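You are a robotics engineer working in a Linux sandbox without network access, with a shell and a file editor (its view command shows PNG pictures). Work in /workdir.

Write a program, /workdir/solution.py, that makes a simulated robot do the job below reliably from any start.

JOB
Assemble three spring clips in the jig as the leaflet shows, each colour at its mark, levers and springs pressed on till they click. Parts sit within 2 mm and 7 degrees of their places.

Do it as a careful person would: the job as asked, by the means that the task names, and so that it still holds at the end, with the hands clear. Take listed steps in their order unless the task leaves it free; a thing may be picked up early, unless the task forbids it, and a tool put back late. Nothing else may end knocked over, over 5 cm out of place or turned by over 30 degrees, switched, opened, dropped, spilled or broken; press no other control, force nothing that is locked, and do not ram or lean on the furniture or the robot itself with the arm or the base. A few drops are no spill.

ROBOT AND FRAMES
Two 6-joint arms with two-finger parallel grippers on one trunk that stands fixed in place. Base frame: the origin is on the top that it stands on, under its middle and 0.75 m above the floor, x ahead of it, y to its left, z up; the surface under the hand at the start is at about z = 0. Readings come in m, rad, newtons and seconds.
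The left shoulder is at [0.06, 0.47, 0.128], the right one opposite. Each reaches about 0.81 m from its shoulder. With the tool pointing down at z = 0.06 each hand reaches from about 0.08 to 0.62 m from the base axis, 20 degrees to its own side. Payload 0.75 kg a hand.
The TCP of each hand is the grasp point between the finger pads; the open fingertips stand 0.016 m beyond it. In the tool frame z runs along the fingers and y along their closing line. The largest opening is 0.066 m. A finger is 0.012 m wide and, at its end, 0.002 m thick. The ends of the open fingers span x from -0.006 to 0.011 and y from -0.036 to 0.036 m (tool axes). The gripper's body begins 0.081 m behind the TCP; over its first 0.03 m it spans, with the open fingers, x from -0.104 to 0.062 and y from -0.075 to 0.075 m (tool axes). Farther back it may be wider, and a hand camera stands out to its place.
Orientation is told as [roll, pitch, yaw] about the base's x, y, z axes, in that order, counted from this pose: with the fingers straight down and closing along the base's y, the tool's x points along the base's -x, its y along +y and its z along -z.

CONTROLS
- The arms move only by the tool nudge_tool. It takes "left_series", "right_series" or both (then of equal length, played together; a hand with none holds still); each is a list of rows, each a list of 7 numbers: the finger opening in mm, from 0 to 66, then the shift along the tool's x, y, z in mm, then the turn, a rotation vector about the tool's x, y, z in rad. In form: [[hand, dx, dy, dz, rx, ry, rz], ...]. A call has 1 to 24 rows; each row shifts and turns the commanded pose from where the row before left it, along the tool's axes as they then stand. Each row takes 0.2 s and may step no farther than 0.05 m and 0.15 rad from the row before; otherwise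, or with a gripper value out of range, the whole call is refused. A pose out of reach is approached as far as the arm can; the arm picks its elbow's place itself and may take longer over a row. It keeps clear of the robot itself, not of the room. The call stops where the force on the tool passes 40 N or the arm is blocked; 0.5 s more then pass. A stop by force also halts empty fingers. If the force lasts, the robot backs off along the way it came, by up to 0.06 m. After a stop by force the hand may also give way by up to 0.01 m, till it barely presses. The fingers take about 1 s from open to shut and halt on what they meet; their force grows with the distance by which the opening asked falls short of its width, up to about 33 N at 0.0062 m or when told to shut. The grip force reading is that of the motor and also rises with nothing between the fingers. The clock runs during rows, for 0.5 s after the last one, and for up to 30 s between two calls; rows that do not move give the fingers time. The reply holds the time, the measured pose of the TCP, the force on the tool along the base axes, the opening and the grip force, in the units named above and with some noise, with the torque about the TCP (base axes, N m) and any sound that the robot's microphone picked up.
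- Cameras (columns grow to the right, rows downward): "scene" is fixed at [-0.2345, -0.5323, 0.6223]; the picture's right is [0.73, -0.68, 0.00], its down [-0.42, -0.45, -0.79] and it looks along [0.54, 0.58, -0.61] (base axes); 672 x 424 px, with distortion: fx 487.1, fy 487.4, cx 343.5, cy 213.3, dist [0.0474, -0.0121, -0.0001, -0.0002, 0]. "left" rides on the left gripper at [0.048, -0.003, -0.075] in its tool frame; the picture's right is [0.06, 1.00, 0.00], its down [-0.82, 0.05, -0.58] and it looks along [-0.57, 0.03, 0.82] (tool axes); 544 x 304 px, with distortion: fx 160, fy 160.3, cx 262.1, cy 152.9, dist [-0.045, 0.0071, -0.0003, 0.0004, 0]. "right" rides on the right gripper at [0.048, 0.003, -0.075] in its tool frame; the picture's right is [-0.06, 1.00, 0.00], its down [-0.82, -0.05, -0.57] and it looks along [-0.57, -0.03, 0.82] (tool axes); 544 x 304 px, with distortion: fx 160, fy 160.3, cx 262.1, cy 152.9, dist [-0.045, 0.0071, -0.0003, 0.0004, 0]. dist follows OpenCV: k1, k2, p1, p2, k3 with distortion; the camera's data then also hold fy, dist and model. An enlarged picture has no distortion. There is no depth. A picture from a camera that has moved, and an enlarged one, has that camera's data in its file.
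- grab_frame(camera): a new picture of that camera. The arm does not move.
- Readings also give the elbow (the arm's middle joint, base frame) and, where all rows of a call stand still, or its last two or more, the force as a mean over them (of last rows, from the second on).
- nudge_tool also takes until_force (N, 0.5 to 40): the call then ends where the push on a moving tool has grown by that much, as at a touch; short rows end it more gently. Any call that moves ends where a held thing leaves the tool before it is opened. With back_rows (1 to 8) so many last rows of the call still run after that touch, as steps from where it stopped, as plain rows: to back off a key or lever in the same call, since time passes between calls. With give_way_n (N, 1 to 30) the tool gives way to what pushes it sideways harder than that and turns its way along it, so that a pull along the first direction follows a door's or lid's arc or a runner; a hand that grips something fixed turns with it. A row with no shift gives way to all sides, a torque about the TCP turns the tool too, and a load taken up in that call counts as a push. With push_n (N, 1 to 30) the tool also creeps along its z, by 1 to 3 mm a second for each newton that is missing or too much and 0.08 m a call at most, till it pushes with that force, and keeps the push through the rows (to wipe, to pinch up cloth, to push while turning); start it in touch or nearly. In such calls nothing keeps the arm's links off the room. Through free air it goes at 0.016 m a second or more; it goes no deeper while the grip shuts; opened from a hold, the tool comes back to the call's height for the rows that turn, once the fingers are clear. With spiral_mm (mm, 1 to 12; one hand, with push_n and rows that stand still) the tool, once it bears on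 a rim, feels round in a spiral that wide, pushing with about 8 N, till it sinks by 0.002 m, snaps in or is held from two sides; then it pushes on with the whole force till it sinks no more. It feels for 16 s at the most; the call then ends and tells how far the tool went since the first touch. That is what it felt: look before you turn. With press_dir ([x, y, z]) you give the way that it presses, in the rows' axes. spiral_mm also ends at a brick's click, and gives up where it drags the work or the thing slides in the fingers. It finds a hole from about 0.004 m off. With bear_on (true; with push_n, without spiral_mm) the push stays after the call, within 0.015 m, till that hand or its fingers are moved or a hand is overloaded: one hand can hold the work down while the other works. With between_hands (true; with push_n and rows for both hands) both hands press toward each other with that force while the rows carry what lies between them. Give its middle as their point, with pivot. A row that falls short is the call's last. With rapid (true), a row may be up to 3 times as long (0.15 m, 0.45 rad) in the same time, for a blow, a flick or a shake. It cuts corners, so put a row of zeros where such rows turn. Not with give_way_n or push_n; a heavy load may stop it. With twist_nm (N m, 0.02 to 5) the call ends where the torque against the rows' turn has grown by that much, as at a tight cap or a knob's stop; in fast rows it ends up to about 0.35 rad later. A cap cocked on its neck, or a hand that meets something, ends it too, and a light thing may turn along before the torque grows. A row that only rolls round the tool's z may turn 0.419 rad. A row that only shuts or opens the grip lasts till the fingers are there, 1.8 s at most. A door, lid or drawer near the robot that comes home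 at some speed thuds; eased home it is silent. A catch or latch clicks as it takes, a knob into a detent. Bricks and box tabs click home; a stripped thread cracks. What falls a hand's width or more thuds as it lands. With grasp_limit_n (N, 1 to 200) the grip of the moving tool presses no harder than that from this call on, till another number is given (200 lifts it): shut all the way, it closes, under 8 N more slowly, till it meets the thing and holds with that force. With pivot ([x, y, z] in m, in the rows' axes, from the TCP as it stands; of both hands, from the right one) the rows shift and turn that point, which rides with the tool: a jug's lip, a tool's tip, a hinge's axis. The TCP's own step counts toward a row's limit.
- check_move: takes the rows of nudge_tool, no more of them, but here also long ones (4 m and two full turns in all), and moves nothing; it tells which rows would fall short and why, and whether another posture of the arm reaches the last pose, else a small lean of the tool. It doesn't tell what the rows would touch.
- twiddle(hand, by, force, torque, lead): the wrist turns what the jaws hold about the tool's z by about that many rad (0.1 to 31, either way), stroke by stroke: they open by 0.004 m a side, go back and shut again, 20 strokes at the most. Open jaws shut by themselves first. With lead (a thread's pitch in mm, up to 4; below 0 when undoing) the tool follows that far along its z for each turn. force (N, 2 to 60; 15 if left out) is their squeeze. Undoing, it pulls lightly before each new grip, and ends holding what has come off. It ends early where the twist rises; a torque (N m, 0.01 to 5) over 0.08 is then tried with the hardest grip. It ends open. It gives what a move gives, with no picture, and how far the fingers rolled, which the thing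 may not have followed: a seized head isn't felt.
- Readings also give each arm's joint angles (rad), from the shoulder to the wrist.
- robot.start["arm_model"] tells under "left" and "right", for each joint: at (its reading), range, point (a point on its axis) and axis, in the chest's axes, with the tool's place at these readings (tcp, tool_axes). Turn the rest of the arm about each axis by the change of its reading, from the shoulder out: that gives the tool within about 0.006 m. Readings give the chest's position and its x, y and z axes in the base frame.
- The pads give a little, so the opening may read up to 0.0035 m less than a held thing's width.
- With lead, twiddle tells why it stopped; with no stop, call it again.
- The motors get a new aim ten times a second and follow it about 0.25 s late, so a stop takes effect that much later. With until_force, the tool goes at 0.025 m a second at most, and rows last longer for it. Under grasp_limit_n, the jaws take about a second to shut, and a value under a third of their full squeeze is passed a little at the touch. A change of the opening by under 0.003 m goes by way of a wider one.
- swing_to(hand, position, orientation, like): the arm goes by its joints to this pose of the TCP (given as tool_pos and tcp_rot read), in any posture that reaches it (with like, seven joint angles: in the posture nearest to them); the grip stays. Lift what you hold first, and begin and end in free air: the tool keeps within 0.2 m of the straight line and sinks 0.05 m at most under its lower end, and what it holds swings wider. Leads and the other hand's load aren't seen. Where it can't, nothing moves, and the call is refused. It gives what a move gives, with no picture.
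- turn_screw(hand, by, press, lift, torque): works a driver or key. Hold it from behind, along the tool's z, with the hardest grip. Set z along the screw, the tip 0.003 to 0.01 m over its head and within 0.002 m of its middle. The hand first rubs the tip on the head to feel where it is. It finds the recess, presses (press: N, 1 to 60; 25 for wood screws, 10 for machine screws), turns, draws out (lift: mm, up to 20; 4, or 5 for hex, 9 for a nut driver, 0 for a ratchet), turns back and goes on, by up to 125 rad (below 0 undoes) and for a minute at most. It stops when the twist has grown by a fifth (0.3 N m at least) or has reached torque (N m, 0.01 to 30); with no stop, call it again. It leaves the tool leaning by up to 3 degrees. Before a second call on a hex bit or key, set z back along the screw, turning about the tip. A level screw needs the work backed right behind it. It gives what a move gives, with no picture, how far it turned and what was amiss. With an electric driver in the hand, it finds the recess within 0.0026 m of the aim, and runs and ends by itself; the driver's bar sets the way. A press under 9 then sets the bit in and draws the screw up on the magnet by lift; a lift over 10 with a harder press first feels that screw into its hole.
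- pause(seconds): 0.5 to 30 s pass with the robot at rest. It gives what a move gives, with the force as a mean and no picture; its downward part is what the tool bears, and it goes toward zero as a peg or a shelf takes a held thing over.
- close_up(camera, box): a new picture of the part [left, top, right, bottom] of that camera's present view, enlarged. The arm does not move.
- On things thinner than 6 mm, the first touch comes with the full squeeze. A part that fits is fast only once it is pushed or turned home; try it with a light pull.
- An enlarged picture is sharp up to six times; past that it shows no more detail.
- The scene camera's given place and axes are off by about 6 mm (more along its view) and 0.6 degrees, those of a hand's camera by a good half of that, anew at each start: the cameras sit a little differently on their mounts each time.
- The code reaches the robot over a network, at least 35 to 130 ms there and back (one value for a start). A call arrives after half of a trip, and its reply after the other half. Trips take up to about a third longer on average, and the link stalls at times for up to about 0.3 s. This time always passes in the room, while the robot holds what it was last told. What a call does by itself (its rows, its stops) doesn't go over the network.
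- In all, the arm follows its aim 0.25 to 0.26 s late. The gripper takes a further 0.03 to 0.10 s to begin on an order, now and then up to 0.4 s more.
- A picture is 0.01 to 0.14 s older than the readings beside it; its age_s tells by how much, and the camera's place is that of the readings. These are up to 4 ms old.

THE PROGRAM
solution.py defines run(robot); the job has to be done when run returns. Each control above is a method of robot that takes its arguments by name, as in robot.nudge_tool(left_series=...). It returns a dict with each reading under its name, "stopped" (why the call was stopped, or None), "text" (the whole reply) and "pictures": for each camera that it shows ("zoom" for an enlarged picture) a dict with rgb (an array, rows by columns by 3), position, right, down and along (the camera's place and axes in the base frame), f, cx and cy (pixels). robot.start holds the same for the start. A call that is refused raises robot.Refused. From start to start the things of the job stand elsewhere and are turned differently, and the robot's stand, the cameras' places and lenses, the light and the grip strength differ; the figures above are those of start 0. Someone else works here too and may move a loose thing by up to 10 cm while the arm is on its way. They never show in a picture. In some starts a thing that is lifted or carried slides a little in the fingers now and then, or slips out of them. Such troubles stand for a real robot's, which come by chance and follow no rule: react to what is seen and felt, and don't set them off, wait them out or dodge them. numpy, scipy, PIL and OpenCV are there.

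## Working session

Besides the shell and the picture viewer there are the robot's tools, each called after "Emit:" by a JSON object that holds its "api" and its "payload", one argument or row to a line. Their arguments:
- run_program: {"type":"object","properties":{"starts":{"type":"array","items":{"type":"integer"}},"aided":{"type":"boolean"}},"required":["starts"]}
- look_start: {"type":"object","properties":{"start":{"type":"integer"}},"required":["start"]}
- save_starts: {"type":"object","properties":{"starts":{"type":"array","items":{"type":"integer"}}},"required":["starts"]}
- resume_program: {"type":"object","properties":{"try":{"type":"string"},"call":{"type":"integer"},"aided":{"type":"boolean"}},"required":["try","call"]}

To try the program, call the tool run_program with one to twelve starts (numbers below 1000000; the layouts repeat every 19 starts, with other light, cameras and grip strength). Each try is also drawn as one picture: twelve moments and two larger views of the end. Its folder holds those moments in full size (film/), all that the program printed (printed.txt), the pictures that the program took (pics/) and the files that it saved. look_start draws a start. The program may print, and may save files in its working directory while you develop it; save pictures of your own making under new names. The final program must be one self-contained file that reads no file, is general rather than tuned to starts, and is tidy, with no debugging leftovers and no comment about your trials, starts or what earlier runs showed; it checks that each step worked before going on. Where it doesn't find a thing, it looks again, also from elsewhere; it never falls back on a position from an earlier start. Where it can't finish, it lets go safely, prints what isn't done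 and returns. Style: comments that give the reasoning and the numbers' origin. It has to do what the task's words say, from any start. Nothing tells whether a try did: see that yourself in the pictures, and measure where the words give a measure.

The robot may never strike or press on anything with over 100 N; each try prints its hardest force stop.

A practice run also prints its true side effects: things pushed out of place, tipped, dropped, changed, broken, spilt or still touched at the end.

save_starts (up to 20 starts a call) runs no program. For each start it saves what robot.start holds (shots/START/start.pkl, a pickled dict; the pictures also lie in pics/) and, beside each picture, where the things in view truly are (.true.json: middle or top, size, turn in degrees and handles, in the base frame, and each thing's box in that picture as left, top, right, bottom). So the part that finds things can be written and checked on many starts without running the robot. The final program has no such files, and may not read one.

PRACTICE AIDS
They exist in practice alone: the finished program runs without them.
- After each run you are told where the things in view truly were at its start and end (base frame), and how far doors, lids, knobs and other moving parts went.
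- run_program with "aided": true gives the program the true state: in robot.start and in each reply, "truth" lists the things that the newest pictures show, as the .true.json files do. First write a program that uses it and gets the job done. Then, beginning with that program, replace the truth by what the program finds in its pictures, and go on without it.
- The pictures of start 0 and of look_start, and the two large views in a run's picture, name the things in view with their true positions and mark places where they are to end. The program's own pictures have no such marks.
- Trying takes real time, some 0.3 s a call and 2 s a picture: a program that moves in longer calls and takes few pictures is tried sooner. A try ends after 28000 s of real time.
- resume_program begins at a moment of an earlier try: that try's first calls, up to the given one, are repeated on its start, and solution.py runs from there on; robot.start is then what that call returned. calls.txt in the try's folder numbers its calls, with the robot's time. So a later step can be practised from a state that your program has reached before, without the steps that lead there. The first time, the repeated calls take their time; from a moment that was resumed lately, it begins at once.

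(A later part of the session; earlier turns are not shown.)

View /workdir/v/m.png

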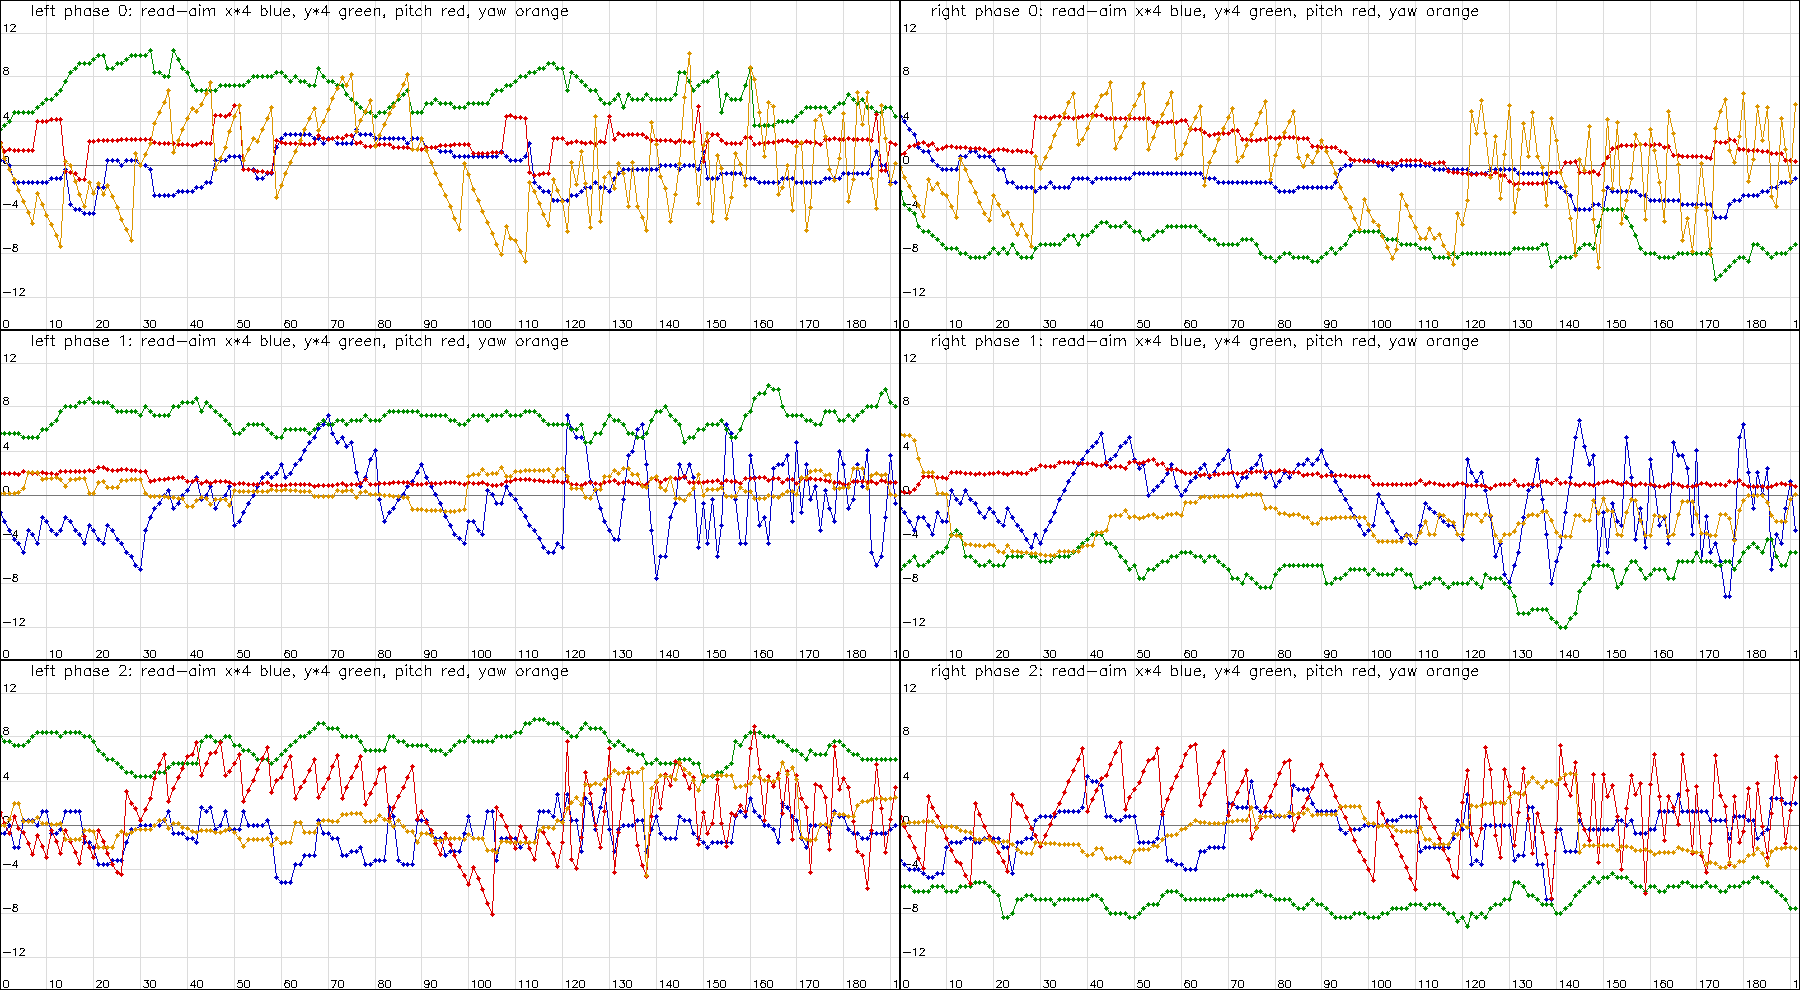

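```bash
cd /workdir && ls && cat build.sh && cat src/10_geometry.py src/20_shapes.py
```

```text
__pycache__
an1.py
an10.py
an2.py
an3.py
an4.py
an5.py
an6.py
an7.py
an8.py
an9.py
both.py
build.sh
dev.py
devlib.py
exp.py
jigfit.pkl
lib.py
m_base.py
m_fing.py
m_jig.py
m_lever.py
m_spr.py
mont.py
mv.py
pics
plot.py
runs
shots
solution.py
src
start0
t_fing.py
t_jig.py
t_surv.py
v
vt.py
#!/bin/bash
# ./build.sh          -> clean solution.py ;  ./build.sh exp.py -> library + dev hooks + experiment
cd /workdir
if [ -z "$1" ]; then cat src/*.py > solution.py; else cat src/*.py dev.py "$@" > solution.py; fi
cat src/*.py dev.py > lib.py
python3 -m py_compile solution.py
"""Assemble three spring clips in their jig: bases, then levers, then springs.

The arms' readings are some millimetres and degrees off, while the parts fit to half a millimetre.
So every grasp and every joint is made by sight: the hand camera sees the fingers, the held part
and its seat in one picture, edge models of them are fitted to it, and the hand moves by the
difference. Lengths are in mm, angles in rad, poses are 4 x 4 matrices.
"""
import itertools

import cv2
import numpy as np
from numpy.linalg import inv, norm
from scipy.optimize import lsq_linear
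from scipy.spatial import cKDTree
from scipy.spatial.transform import Rotation


# ---------------------------------------------------------------------------------------- poses

def frame(rotation=np.eye(3), origin=(0, 0, 0)):
    pose = np.eye(4)
    pose[:3, :3], pose[:3, 3] = rotation, origin
    return pose


def turn(vector):
    return Rotation.from_rotvec(vector).as_matrix()


def turn_vector(rotation):
    return Rotation.from_matrix(rotation).as_rotvec()


def flat(x=0, y=0, z=0, yaw=0):
    """The pose of a thing that lies level."""
    return frame(turn([0, 0, yaw]), (x, y, z))


def yaw_of(pose):
    return np.arctan2(pose[1, 0], pose[0, 0])


def tilt_of(pose):
    return np.arccos(np.clip(pose[2, 2], -1, 1))


def levelled(pose):
    return flat(*pose[:3, 3], yaw_of(pose))


def wrap(angle):
    return (angle + np.pi) % (2 * np.pi) - np.pi


def put(pose, points):
    return np.asarray(points, float) @ pose[:3, :3].T + pose[:3, 3]


def difference(goal, pose):
    """Shift and turn, along the outer axes, that lead from pose to goal."""
    return np.r_[goal[:3, 3] - pose[:3, 3], turn_vector(goal[:3, :3] @ pose[:3, :3].T)]


def displaced(pose, step):
    """The pose after such a shift and turn."""
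    return frame(turn(step[3:]) @ pose[:3, :3], pose[:3, 3] + step[:3])


def raised(pose, height):
    return flat(z=height) @ pose


# The robot's tool frame has z down the fingers. The hand frame used here is that frame turned
# over, with its origin between the fingertips (16 mm beyond the TCP): fingers straight down is
# then flat(x, y, z, yaw), like a part that lies level. The camera is on its -x side.
TOOL_TO_HAND = frame(np.diag([-1.0, 1.0, -1.0]), (0, 0, 16))


# --------------------------------------------------------------------------------------- shapes

class Shape:
    """Flat faces, which hide what is behind them, and the edges to look for in a picture."""

    def __init__(self, faces=(), edges=()):
        self.faces = list(faces)
        self.edges = np.reshape(edges, (-1, 2, 3))

    def __add__(self, other):
        return Shape(self.faces + other.faces, np.r_[self.edges, other.edges])

    def at(self, pose):
        return Shape([put(pose, face) for face in self.faces], put(pose, self.edges))

    def solid(self):
        return Shape(self.faces)

    def hides(self, points, eye):
        """For each point, whether a face lies between it and the eye."""
        rays = eye - points
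        rays /= norm(rays, axis=1, keepdims=True)
        hidden = np.zeros(len(points), bool)
        for face in self.faces:
            after = np.roll(face, -1, axis=0)
            normal = np.cross(face, after).sum(axis=0)
            way = (face[0] - points) @ normal / (rays @ normal + 1e-12)
            behind = np.flatnonzero(~hidden & (way > 0.1))
            u, v = np.argsort(abs(normal))[:2]
            hit = points[behind, None] + rays[behind, None] * way[behind, None, None]
            share = (hit[..., v] - face[:, v]) / (after[:, v] - face[:, v] + 1e-12)
            crossed = (share >= 0) & (share < 1)
            crossed &= hit[..., u] < face[:, u] + share * (after[:, u] - face[:, u])
            hidden[behind[crossed.sum(axis=1) % 2 == 1]] = True
        return hidden


def loop(points):
    return np.stack([points, np.roll(points, -1, axis=0)], axis=1)


def lifted(outline, height, axis='z'):
    """A plane outline in space: its two coordinates fill the axes other than the one named."""
    return np.insert(np.asarray(outline, float), 'xyz'.index(axis), height, axis=1)


def loft(low, high):
    """The solid between two outlines; the upper one's edges come first, and so count first."""
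    walls = [np.r_[a, b[::-1]] for a, b in zip(loop(low), loop(high))]
    return Shape([low, high] + walls, np.r_[loop(high), loop(low), np.stack([low, high], axis=1)])


def prism(outline, low, high, axis='z'):
    return loft(lifted(outline, low, axis), lifted(outline, high, axis))


def drawn(outline, height):
    """Edges only: the rim of a hole, or a painted patch."""
    return Shape(edges=loop(lifted(outline, height)))


def box(x0, x1, y0, y1):
    return [(x0, y0), (x1, y0), (x1, y1), (x0, y1)]


def mirrored(half):
    return half + [(x, -y) for x, y in reversed(half) if y]


def with_twin(shape):
    """A shape and its mirror image in y."""
    return shape + shape.at(np.diag([1.0, -1.0, 1.0, 1.0]))


# All sizes below were measured in enlarged hand camera pictures, scaled by the clip's stated
# length of 50 mm. A part's origin is under its middle, and x points away from the colour marks.

def base_shape():
    plate, post = 2.62, 11.32
    outline = mirrored([(-25, 8.07), (-22.58, 11.33), (-1.6, 11.35), (6.73, 8.95), (10.44, 10.84),
                        (14.61, 11.3), (18.67, 10.14), (22.03, 7.65), (24.25, 4.06), (25, 0)])
    hole = [(16.11 + 3.46 * np.cos(a), 3.46 * np.sin(a)) for a in np.arange(12) * np.pi / 6]
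    side = [(-7.81, plate), (-7.81, 10.44), (-7.11, post), (-5.58, post), (-4.88, 10.44),
            (-4.88, plate)]
    return (prism(outline, 0, plate) + drawn(hole, plate)
            + with_twin(drawn(box(-17.55, -8.0, 4.88, 7.16), plate) + prism(side, 9.28, 11.35, 'y')))


def lever_shape():
    top = 3.56
    outline = mirrored([(-18, 8.72), (-15.74, 11.87), (-4.18, 12.52), (-3.95, 8.82), (-0.08, 8.85),
                        (0.24, 13.78), (8.53, 14.78), (18, 6.44)])
    return (prism(outline, 0, top) + drawn(box(13.06, 14.09, -3.51, 3.51), top)
            + with_twin(drawn(box(-13.06, -3.77, 4.8, 7.22), top)))


def spring_shape():
    """A U of strip steel that stands on its legs, with a window in its back."""
    width = 3.75
    outer = [(6.2, 0), (6.0, 1.5), (6.6, 7.8), (6.2, 9.4), (4.8, 10.4), (2.3, 11.1), (0, 11.3)]
    inner = [(5.5, 0), (5.3, 1.5), (5.9, 7.8), (5.6, 9.0), (4.5, 9.8), (2.2, 10.4), (0, 10.6)]
    half = prism(outer + inner[::-1], width, -width, 'x')
    rims = [edge for edge in half.edges if edge[:, 1].any() and
            (edge[0, 0] == edge[1, 0] or not edge[:, 2].any())]
    return with_twin(Shape(half.faces, rims)) + drawn(box(-1.8, 1.8, -2.2, 2.2), 11.2)


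NEST_PITCH = 62.0
NEST_HEIGHT = 9.7   # of a nest's floor above the jig's plate
MARK_X = -41.3      # of a colour mark's middle from its nest's middle


def nest_shape():
    """A block with a waist for the fingers, six chamfered tabs, and the mark before it."""
    block = mirrored([(-29.25, 15.4), (-15.4, 15.4), (-15.4, 8.45), (6.65, 8.45), (6.65, 15.4),
                      (29.25, 15.4)])

    def tab(inner, outer):
        return [(inner, 0), (inner, 2.7), ((inner + outer) / 2, 4.65), (outer, 4.65), (outer, 0)]

    sides = prism(tab(11.75, 15.4), -23.25, -16.4, 'x') + prism(tab(11.75, 15.4), 8.7, 18.55, 'x')
    ends = prism(tab(25.3, 29.25), -7.75, 7.75, 'y') + prism(tab(-25.3, -29.25), -7.75, 7.75, 'y')
    mark = drawn(box(MARK_X - 6.05, MARK_X + 6.05, -13.05, 13.05), -NEST_HEIGHT)
    return prism(block, -NEST_HEIGHT, 0) + with_twin(sides) + ends + mark


def finger_shape(gap, margin=0.0):
    """Both fingers in the hand frame; with a margin, as something to stay clear of in pictures."""
    def section(height):
        return lifted(box(-5 - 0.2 * height - margin, 5 + 0.356 * height + margin,
                          gap / 2 - 0.12 + 0.1 * height - margin,
                          gap / 2 + 1.51 + 0.453 * height + margin), height - margin)

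    tip, up = section(0), section(25)
    edges = [(tip[0], tip[1]), (tip[0], tip[3]), (tip[0], up[0]), (tip[1], up[1]), (tip[3], up[3])]
    return with_twin(Shape(loft(tip, section(80)).faces, edges))


BASE, LEVER, SPRING, NEST = base_shape(), lever_shape(), spring_shape(), nest_shape()
NESTS = [flat(y=k * NEST_PITCH) for k in (1, 0, -1)]
JIG = sum((NEST.at(nest) for nest in NESTS), drawn(box(-51.55, 38.95, -107, 107), -NEST_HEIGHT))
```

```bash
cd /workdir && cat src/30_vision.py src/40_hand.py
```

```text
# --------------------------------------------------------------------------------------- vision

class View:
    """An enlarged, hence undistorted, hand camera picture. Poses in it are in the hand frame."""

    def __init__(self, picture, mount):
        self.rgb = picture['rgb'].astype(np.float32)
        self.smooth = cv2.GaussianBlur(self.rgb, (0, 0), 0.7)
        self.size = np.array(self.rgb.shape[1::-1])
        self.eye = mount[:3, 3]
        self.focal = picture['f']
        lens = np.array([[self.focal, 0, picture['cx']], [0, self.focal, picture['cy']], [0, 0, 1]])
        self.matrix = lens @ inv(mount)[:3]

    def project(self, points):
        image = points @ self.matrix[:, :3].T + self.matrix[:, 3]
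        return image[..., :2] / np.maximum(image[..., 2:], 1e-3)

    def plan(self, plane, reach, grain):
        """The picture laid onto the plane z = 0 of a pose (column x, row y), and where it holds."""
        count = 2 * round(reach / grain) + 1
        corner = -(count // 2) * grain
        mapping = (self.matrix @ plane)[:, [0, 1, 3]] @ [[grain, 0, corner], [0, grain, corner],
                                                         [0, 0, 1]]
        shrink = grain * self.focal / norm(plane[:3, 3] - self.eye)
        source = cv2.GaussianBlur(self.rgb, (0, 0), max(0.4 * shrink, 0.3))
        flags = cv2.WARP_INVERSE_MAP | cv2.INTER_LINEAR
        image = cv2.warpPerspective(source, mapping, (count, count), flags=flags,
                                    borderMode=cv2.BORDER_REPLICATE)
        seen = cv2.warpPerspective(np.ones_like(source[..., 0]), mapping, (count, count), flags=flags)
        return image, seen > 0.99

    def edge_points(self, shape, pose, cover, spacing):
        """Points on the shape's visible edges, `spacing` pixels apart, and the edges' directions."""
        ends = self.project(put(pose, shape.edges))
        lengths = norm(ends[:, 1] - ends[:, 0], axis=1)
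        counts = np.clip(np.round((lengths - 3) / spacing + 0.3), 0, 400).astype(int)
        edge = np.repeat(np.arange(len(counts)), counts)
        share = np.concatenate([(np.arange(n) + 0.5) / max(n, 1) for n in counts])
        share = 0.5 + (share - 0.5) * (1 - 3 / lengths[edge])   # corners blur: keep off them
        along = shape.edges[edge, 1] - shape.edges[edge, 0]
        points = shape.edges[edge, 0] + along * share[:, None]
        pixels = self.project(put(pose, points))
        keep = np.flatnonzero(((pixels > 4) & (pixels < self.size - 5)).all(axis=1))
        keep = keep[~(shape.at(pose) + cover).hides(put(pose, points[keep]), self.eye)]
        # Two edges that run side by side within the blur show as one: the first listed stays.
        heading = (ends[edge, 1] - ends[edge, 0]) / lengths[edge, None]
        first, second = keep[cKDTree(pixels[keep]).query_pairs(3.2, output_type='ndarray')].T
        offset = pixels[second] - pixels[first]
        beside = abs((offset * heading[first]).sum(axis=1)) < 0.7 * spacing
        beside &= (edge[first] != edge[second]) & (abs((heading[first] * heading[second]).sum(1)) > 0.95)
        keep = np.setdiff1d(keep, second[beside])
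        return points[keep], along[keep] / norm(along[keep], axis=1, keepdims=True)

    def find_edges(self, pixels, heading, radius):
        """The offset, square to each heading, of the best edge within `radius`, and its contrast."""
        across = np.c_[-heading[:, 1], heading[:, 0]]
        steps = np.arange(-radius - 0.75, radius + 0.8, 0.25)
        line = pixels[:, None] + across[:, None] * steps[:, None]
        profile = np.mean([cv2.remap(self.smooth, np.float32(line + heading[:, None] * slide), None,
                                     cv2.INTER_LINEAR, borderMode=cv2.BORDER_REPLICATE)
                           for slide in (-1.5, 0, 1.5)], axis=0)
        slope = norm(profile[:, 4:] - profile[:, :-4], axis=2)
        before, here, after, steps = slope[:, :-2], slope[:, 1:-1], slope[:, 2:], steps[3:-3]
        merit = np.where((here >= before) & (here > after), here * np.exp(-(steps / radius) ** 2), 0)
        best = np.arange(len(pixels)), merit.argmax(axis=1)
        bend = np.minimum((before - 2 * here + after)[best], -1e-6)
        offset = steps[best[1]] + np.clip(0.125 * (before - after)[best] / bend, -0.25, 0.25)
        return across, offset, np.where(merit[best] > 0, here[best], 0)

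    def fit(self, shape, guess, spread, cover=Shape(), radii=(7, 5, 3, 2, 2)):
        """The pose that lays the shape's edges on the picture's, and the share of them that match.

        spread: how far the guess may be off (three shifts, three turns, in the shape's axes).
        """
        pose, quality = guess, 0.0
        for count, radius in enumerate(radii):
            if count in (0, 2):
                points, along = self.edge_points(shape, pose, cover, 3.0)
            if len(points) < 12:
                return guess, 0.0
            pixels = self.project(put(pose, points))
            heading = self.project(put(pose, points + 0.1 * along)) - pixels
            heading /= norm(heading, axis=1, keepdims=True) + 1e-9
            across, offset, contrast = self.find_edges(pixels, heading, radius)
            # How far each of six small motions of the shape moves each point across its edge.
            motions = [frame(turn(step[3:]), step[:3]) for step in np.eye(6) * 1e-4]
            effect = np.stack([((self.project(put(pose @ motion, points)) - pixels) * across).sum(1)
                               for motion in motions], axis=1) / 1e-4
            # Faint edges count less, and so do those that disagree with the rest (Cauchy weights).
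            trust = np.clip((contrast - 2) / 10, 0, 1)
            stiffness = np.diag(1 / np.square(spread))
            strayed = difference(inv(guess) @ pose, np.eye(4))
            step = np.zeros(6)
            for width in radius * np.array([1.0, 0.5, 0.3, 0.2, 0.2]):
                weight = trust / (1 + ((offset - effect @ step) / width) ** 2)
                step = np.linalg.solve(effect.T * weight @ effect + stiffness,
                                       effect.T @ (weight * offset) - stiffness @ strayed)
            pose = pose @ frame(turn(step[3:]), step[:3])
            quality = np.mean((abs(offset - effect @ step) < 0.8) & (contrast > 4))
        return pose, quality

    def hunt(self, shape, guesses, reach, cover=Shape(), grain=0.5):
        """Slide each guess up to `reach` in its own plane to where its edges match best.

        Returns the moved guesses, best first. They must all lie near the first one.
        """
        top = shape.edges[..., 2].mean()
        plane = guesses[0] @ flat(z=top)
        slack = round(reach / grain)
        image, _ = self.plan(plane, reach + 1.5 * abs(shape.edges).max() + 5, grain)
        slope = np.stack([cv2.Sobel(image, -1, *order, scale=0.25) for order in ((1, 0), (0, 1))], -1)
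        slopes = [norm(slope @ np.float32([-np.sin(a), np.cos(a)]), axis=2)
                  for a in np.arange(8) * np.pi / 8]
        # One map of edges for each of eight headings. It saturates, so that a faint outline that
        # is all there beats a few glaring edges, and is blurred to forgive a wrong height.
        maps = []
        for k in range(8):
            edge = np.maximum(slopes[k] - slopes[(k + 4) % 8] - 2, 0)
            maps.append(cv2.GaussianBlur(edge / (edge + 15), (0, 0), 1.2))
        to_plan = inv((self.matrix @ plane)[:, [0, 1, 3]])
        middle = len(image) // 2

        def on_plan(points):
            spots = np.c_[self.project(points), np.ones(len(points))] @ to_plan.T
            return spots[:, :2] / spots[:, 2:] / grain + middle

        found = []
        for guess in guesses:
            points, along = self.edge_points(shape, guess, cover, 6.0)
            spots = on_plan(put(guess, points))
            heading = on_plan(put(guess, points + 0.1 * along)) - spots
            bins = np.round(np.arctan2(heading[:, 1], heading[:, 0]) * 8 / np.pi).astype(int) % 8
            score = np.zeros((2 * slack + 1,) * 2, np.float32)
            for (u, v), k in zip(np.clip(np.round(spots), slack, 2 * middle - slack).astype(int), bins):
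                score += maps[k][v - slack:v + slack + 1, u - slack:u + slack + 1]
            _, best, _, (u, v) = cv2.minMaxLoc(score)
            shift = plane[:3, :2] @ [u - slack, v - slack] * grain
            found.append((best / (len(points) + 10), flat(*shift) @ guess))
        return [pose for _, pose in sorted(found, key=lambda entry: -entry[0])]


# ---------------------------------------------------------------------------------------- hands

# Friction, for each joint from shoulder to wrist, as measured with small steps. A joint slides
# when its aim leads it by enough, and then stops about DRAG short. With a lead up to SAFE_LEAD it
# only creeps, by that lead in CREEP_TIME: slowly, but without jumps.
DRAG = np.array([1.8, 18.0, 5.5, 1.7, 2.0, 2.0]) * 1e-3
SAFE_LEAD = np.array([1.7, 13.0, 4.0, 2.5, 2.5, 2.5]) * 1e-3
BREAKAWAY = np.array([4.0, 21.0, 9.0, 6.0, 6.5, 6.5]) * 1e-3
CREEP_TIME = np.array([18.0, 35.0, 8.0, 16.0, 16.0, 16.0])
LEAST_SLIDE = np.array([1.3, 3.5, 3.5, 4.0, 4.0, 5.0]) * 1e-3
JOINTS = [0, 1, 3, 4, 5, 6]   # of the seven joint readings the third is a blank
REACH = 594.0   # the arm's two links add up to 606 mm; nearly straight it steers badly
TWIST_LIMIT = np.radians(173)   # the last joint's range is 175 degrees either way


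def camera_pose(picture):
    axes = np.c_[picture['right'], picture['down'], picture['along']]
    return frame(turn(turn_vector(axes)), 1000 * np.array(picture['position']))


class Hand:
    """One arm with its gripper and camera."""

    def __init__(self, robot, side):
        self.robot, self.side = robot, side
        model = robot.start['arm_model'][side]
        chest = 1000 * np.array(robot.start['chest position'])
        self.rest = np.array(model['at'])[JOINTS]
        self.pivots = 1000 * np.array(model['point'])[JOINTS] + chest
        self.axes = np.array(model['axis'])[JOINTS]
        self.home = frame(turn(turn_vector(np.transpose(model['tool_axes']))),
                          1000 * np.array(robot.start[side + '_tool_pos'])) @ TOOL_TO_HAND
        self.take(robot.start)
        self.aim = self.read
        self.stated_mount = inv(self.home) @ camera_pose(robot.start['pictures'][side])
        self.mount = self.stated_mount
        self.opening = 66.0
        self.grey = None   # the table as this camera shows it
        self.sag = np.array([0, -5.0, -1.5, 0, 0, 0]) * 1e-3   # the lead at which each joint is at rest
        self.slides = np.zeros(6)
        self.slack = np.zeros(6)   # each joint's true angle less its reading
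        self.slack_doubt = np.eye(6) * np.radians(2.5) ** 2

    def take(self, reply):
        """Take over the readings of a reply."""
        def reading(name):
            return np.array(reply[f'{self.side}_{name}'])

        self.gap = 1000 * float(reading('finger_gap'))
        self.force = reading('wrist_force')
        # Angles come in steps of 0.1 degree, which is coarse beside the joints' friction, but the
        # position is good to 0.1 mm. Least squares over all of them halves the angles' error.
        step = np.radians(0.1)
        joints = np.round(reading('joint angles')[JOINTS] / step) * step
        pose, self.jacobian = self.forward(joints)
        position = 1000 * reading('tool_pos')
        rotation = Rotation.from_euler('xyz', reading('tcp_rot')).as_matrix()
        doubt = np.array([0.12, 0.12, 0.12, 6e-4, 6e-4, 6e-4])
        effect = self.jacobian / doubt[:, None]
        miss = difference(frame(rotation, position - 16 * pose[:3, 2]), pose) / doubt
        self.joints = joints + np.linalg.solve(effect.T @ effect + np.eye(6) / 5e-4 ** 2, effect.T @ miss)
        self.read = frame(self.forward(self.joints)[0][:3, :3], position) @ flat(z=-16)

    def forward(self, joints):
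        """The hand's pose at these angles, and its shift and turn for a turn of each joint."""
        link, axes, pivots = np.eye(4), [], []
        for axis, pivot, angle in zip(self.axes, self.pivots, joints - self.rest):
            axes.append(link[:3, :3] @ axis)
            pivots.append(put(link, pivot))
            link = link @ frame(turn(axis * angle), pivot - turn(axis * angle) @ pivot)
        pose = link @ self.home
        return pose, np.c_[np.cross(axes, pose[:3, 3] - pivots), axes].T

    def swing(self, pose):
        """Go by the joints to a pose as read. After it the robot's aim is known exactly."""
        tool = pose @ flat(z=16)
        self.take(self.robot.swing_to(hand=self.side, position=(tool[:3, 3] / 1000).tolist(),
                                      orientation=Rotation.from_matrix(tool[:3, :3]).as_euler('xyz').tolist()))
        self.aim = pose

    @property
    def lean(self):
        """The turn from the hand's orientation as read to its true one."""
        return self.jacobian[3:] @ self.slack

    @property
    def pose(self):
        return displaced(self.read, np.r_[0, 0, 0, self.lean])

    def as_read(self, pose):
        return displaced(pose, np.r_[0, 0, 0, -self.lean])

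    def learn_lean(self, level_thing, doubt=np.radians(0.4)):
        """Improve the joints' slack (Kalman filter) from a thing seen that is known to lie level."""
        up = (self.pose @ level_thing)[:3, 2]
        effect = self.jacobian[3:5]
        self.slack_doubt += np.eye(6) * np.radians(0.3) ** 2   # it changes with the posture
        gain = self.slack_doubt @ effect.T @ inv(effect @ self.slack_doubt @ effect.T
                                                 + np.eye(2) * doubt ** 2)
        self.slack = self.slack + gain @ np.cross(up, [0, 0, 1])[:2]
        self.slack_doubt -= gain @ effect @ self.slack_doubt

    def send(self, aims, **options):
        """Play one row for each aim (a pose as read); returns the last reply."""
        for first in range(0, len(aims), 24):
            rows = []
            for aim in aims[first:first + 24]:
                step = TOOL_TO_HAND @ inv(self.aim) @ aim @ inv(TOOL_TO_HAND)
                rows.append([float(self.opening), *difference(step, np.eye(4)).tolist()])
                self.aim = aim
            reply = self.robot.nudge_tool(**{self.side + '_series': rows}, **options)
            self.take(reply)
            if reply['stopped']:
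                self.aim = self.read   # a stop drops the aim where the hand is
                break
        return reply

    def led(self, lead):
        """The aim that leads the joints by so much."""
        return displaced(self.read, self.jacobian @ (lead + self.sag))

    def learn_sag(self, direction):
        """After a move through free air: a joint that slid lags its aim by its sag and its drag."""
        lag = np.linalg.solve(self.jacobian, difference(self.aim, self.read))
        self.slides += abs(direction)
        self.sag += abs(direction) / np.minimum(self.slides + 1, 6) * (lag - direction * DRAG - self.sag)
        self.sag = np.clip(self.sag, lag - BREAKAWAY, lag + BREAKAWAY)

    def bearing(self, point):
        return np.arctan2(*(point - self.pivots[0])[1::-1])

    def stretch(self, pose):
        """From the shoulder to the wrist, which is 216 mm behind the fingertips."""
        return norm(put(pose, (0, 0, 216)) - self.pivots[1])

    def leaning(self, pose):
        """The pose, leant towards the shoulder about the fingertips as far as the reach asks."""
        axis = turn([0, 0, self.bearing(pose[:3, 3])]) @ [0, -0.02, 0]
        for _ in range(45):
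            if self.stretch(self.as_read(pose)) > REACH:
                pose = displaced(pose, np.r_[0, 0, 0, axis])
        return pose

    def twist(self, pose):
        """The last joint's angle, but for its sign, with the fingers down at this pose."""
        return wrap(yaw_of(pose) - self.bearing(pose[:3, 3]))

    def line(self, start, goal, stride):
        """Aims along a straight line, with the wrist turning the way that its range allows."""
        twists = [self.twist(start), self.twist(goal)]
        count = int(max(norm(goal[:3, 3] - start[:3, 3]) / stride, abs(np.diff(twists)[0]) / 0.1,
                        abs(wrap(yaw_of(goal) - yaw_of(start))) / 0.1)) + 1
        leans = [turn_vector(pose[:3, :3] @ levelled(pose)[:3, :3].T) for pose in (start, goal)]
        count = max(count, int(norm(leans[1] - leans[0]) / 0.05) + 1)
        aims = []
        for share in np.linspace(0, 1, count + 1)[1:]:
            mix = np.array([1 - share, share])
            point = mix @ [start[:3, 3], goal[:3, 3]]
            aims.append(displaced(flat(*point, self.bearing(point) + mix @ twists),
                                  np.r_[0, 0, 0, mix @ leans]))
        return aims[:-1] + [goal]

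    def move(self, *poses, stride=25.0):
        """Go through free air by way of these poses; friction leaves it some millimetres off."""
        aims = [self.aim]
        for pose in poses:
            aims += self.line(aims[-1], self.as_read(pose), stride)
        reply = self.send(aims[1:])
        if not reply['stopped']:
            last = np.linalg.solve(self.jacobian, difference(aims[-1], aims[-2]))
            self.learn_sag(np.sign(last) * (abs(last) > 2 * DRAG))
        return reply

    def settle(self, pose, sideways, upward):
        """Bring the fingertips to a nearby pose within these limits, and leave them at rest there."""
        goal = self.as_read(pose)
        # A turn of 0.01 rad weighs like 0.25 mm: it moves the end of a base by as much.
        weight = np.array([1, 1, sideways / upward, 25, 25, 25])
        resting = False
        for _ in range(30):
            jacobian, miss, before = self.jacobian, difference(goal, self.read), self.read
            off, askew = norm(miss[:2]), norm(miss[3:])
            need = np.linalg.solve(jacobian, miss)
            if off < sideways and abs(miss[2]) < upward and askew < 0.015 + 0.01 * sideways:
                if resting:
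                    return True
                lead, rows = np.zeros(6), 0
            elif ((off > sideways + 0.6 or abs(miss[2]) > upward + 1.2 or askew > 0.02 + 0.01 * sideways)
                  and (abs(need) > LEAST_SLIDE).any()):
                lead, rows = np.where(abs(need) > LEAST_SLIDE, need + np.sign(need) * DRAG, 0), 1
            else:
                rows = 10
                pace = (0.2 * rows + 0.7) / CREEP_TIME
                # The small penalty on the leads shares the work out among the joints.
                lead = SAFE_LEAD * lsq_linear(
                    np.r_[weight[:, None] * jacobian * pace * SAFE_LEAD, 0.03 * np.eye(6)],
                    np.r_[weight * miss, np.zeros(6)], bounds=(-1, 1)).x
            resting = rows == 0
            aims = self.line(self.aim, self.led(lead), 10.0)
            if self.send(aims + aims[-1:] * rows)['stopped']:
                return False
            moved = np.linalg.solve(jacobian, difference(self.read, before))
            self.learn_sag(np.sign(moved) * (abs(moved) > 1.2 * LEAST_SLIDE))
        return False

    def arc(self):
        """The way that the fingertips go for each mm down when the shoulder alone turns."""
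        way = self.jacobian[:3, 1]
        return way / -way[2]

    def sink(self, depth, **options):
        """Lower by the shoulder alone: the other joints keep stuck, so the way is known."""
        lead = np.zeros(6)
        lead[1] = DRAG[1] + depth / abs(self.jacobian[2, 1])
        aims = self.line(self.aim, self.led(lead), 2.5)
        return self.send(aims + aims[-1:], **options)

    def grip(self, opening, rows=2, **options):
        self.opening = opening
        return self.send([self.led(0)] * rows, **options)

    def look(self, point, zoom):
        """An enlarged picture round a point of the hand frame. It renews the reading of the pose."""
        ray = put(inv(self.mount), point)
        size = np.array([544, 304])   # the hand cameras' format and lens, as stated
        middle = np.clip(160 * ray[:2] / ray[2] + [262, 153], size / zoom / 2, size - size / zoom / 2)
        corners = np.round(np.r_[middle - size / zoom / 2, middle + size / zoom / 2])
        reply = self.robot.close_up(camera=self.side, box=corners.astype(int).tolist())
        picture = reply['pictures']['zoom']
        self.read = camera_pose(picture) @ inv(self.stated_mount)
        return View(picture, self.mount)

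    def fingers(self):
        """The fingers as they hide things in a picture."""
        return finger_shape(self.gap, 0.4).solid()

    def calibrate(self):
        """Find where the camera truly sits, by looking at the fingers. Returns how well they fit."""
        self.grip(40, rows=4)
        view, shape = self.look((0, 0, 8), 4), finger_shape(self.gap)
        guesses = view.hunt(shape, [flat(z=z) for z in (0, -3, 3, -6, 6, -9, 9, -12, 12)], 16)
        pose, quality = max((view.fit(shape, guess, (4, 4, 4, 0.005, 0.005, 0.005), radii=(8, 6, 4, 3, 2, 2))
                             for guess in guesses[:3]), key=lambda result: result[1])
        self.mount = inv(pose) @ self.mount
        return quality
```

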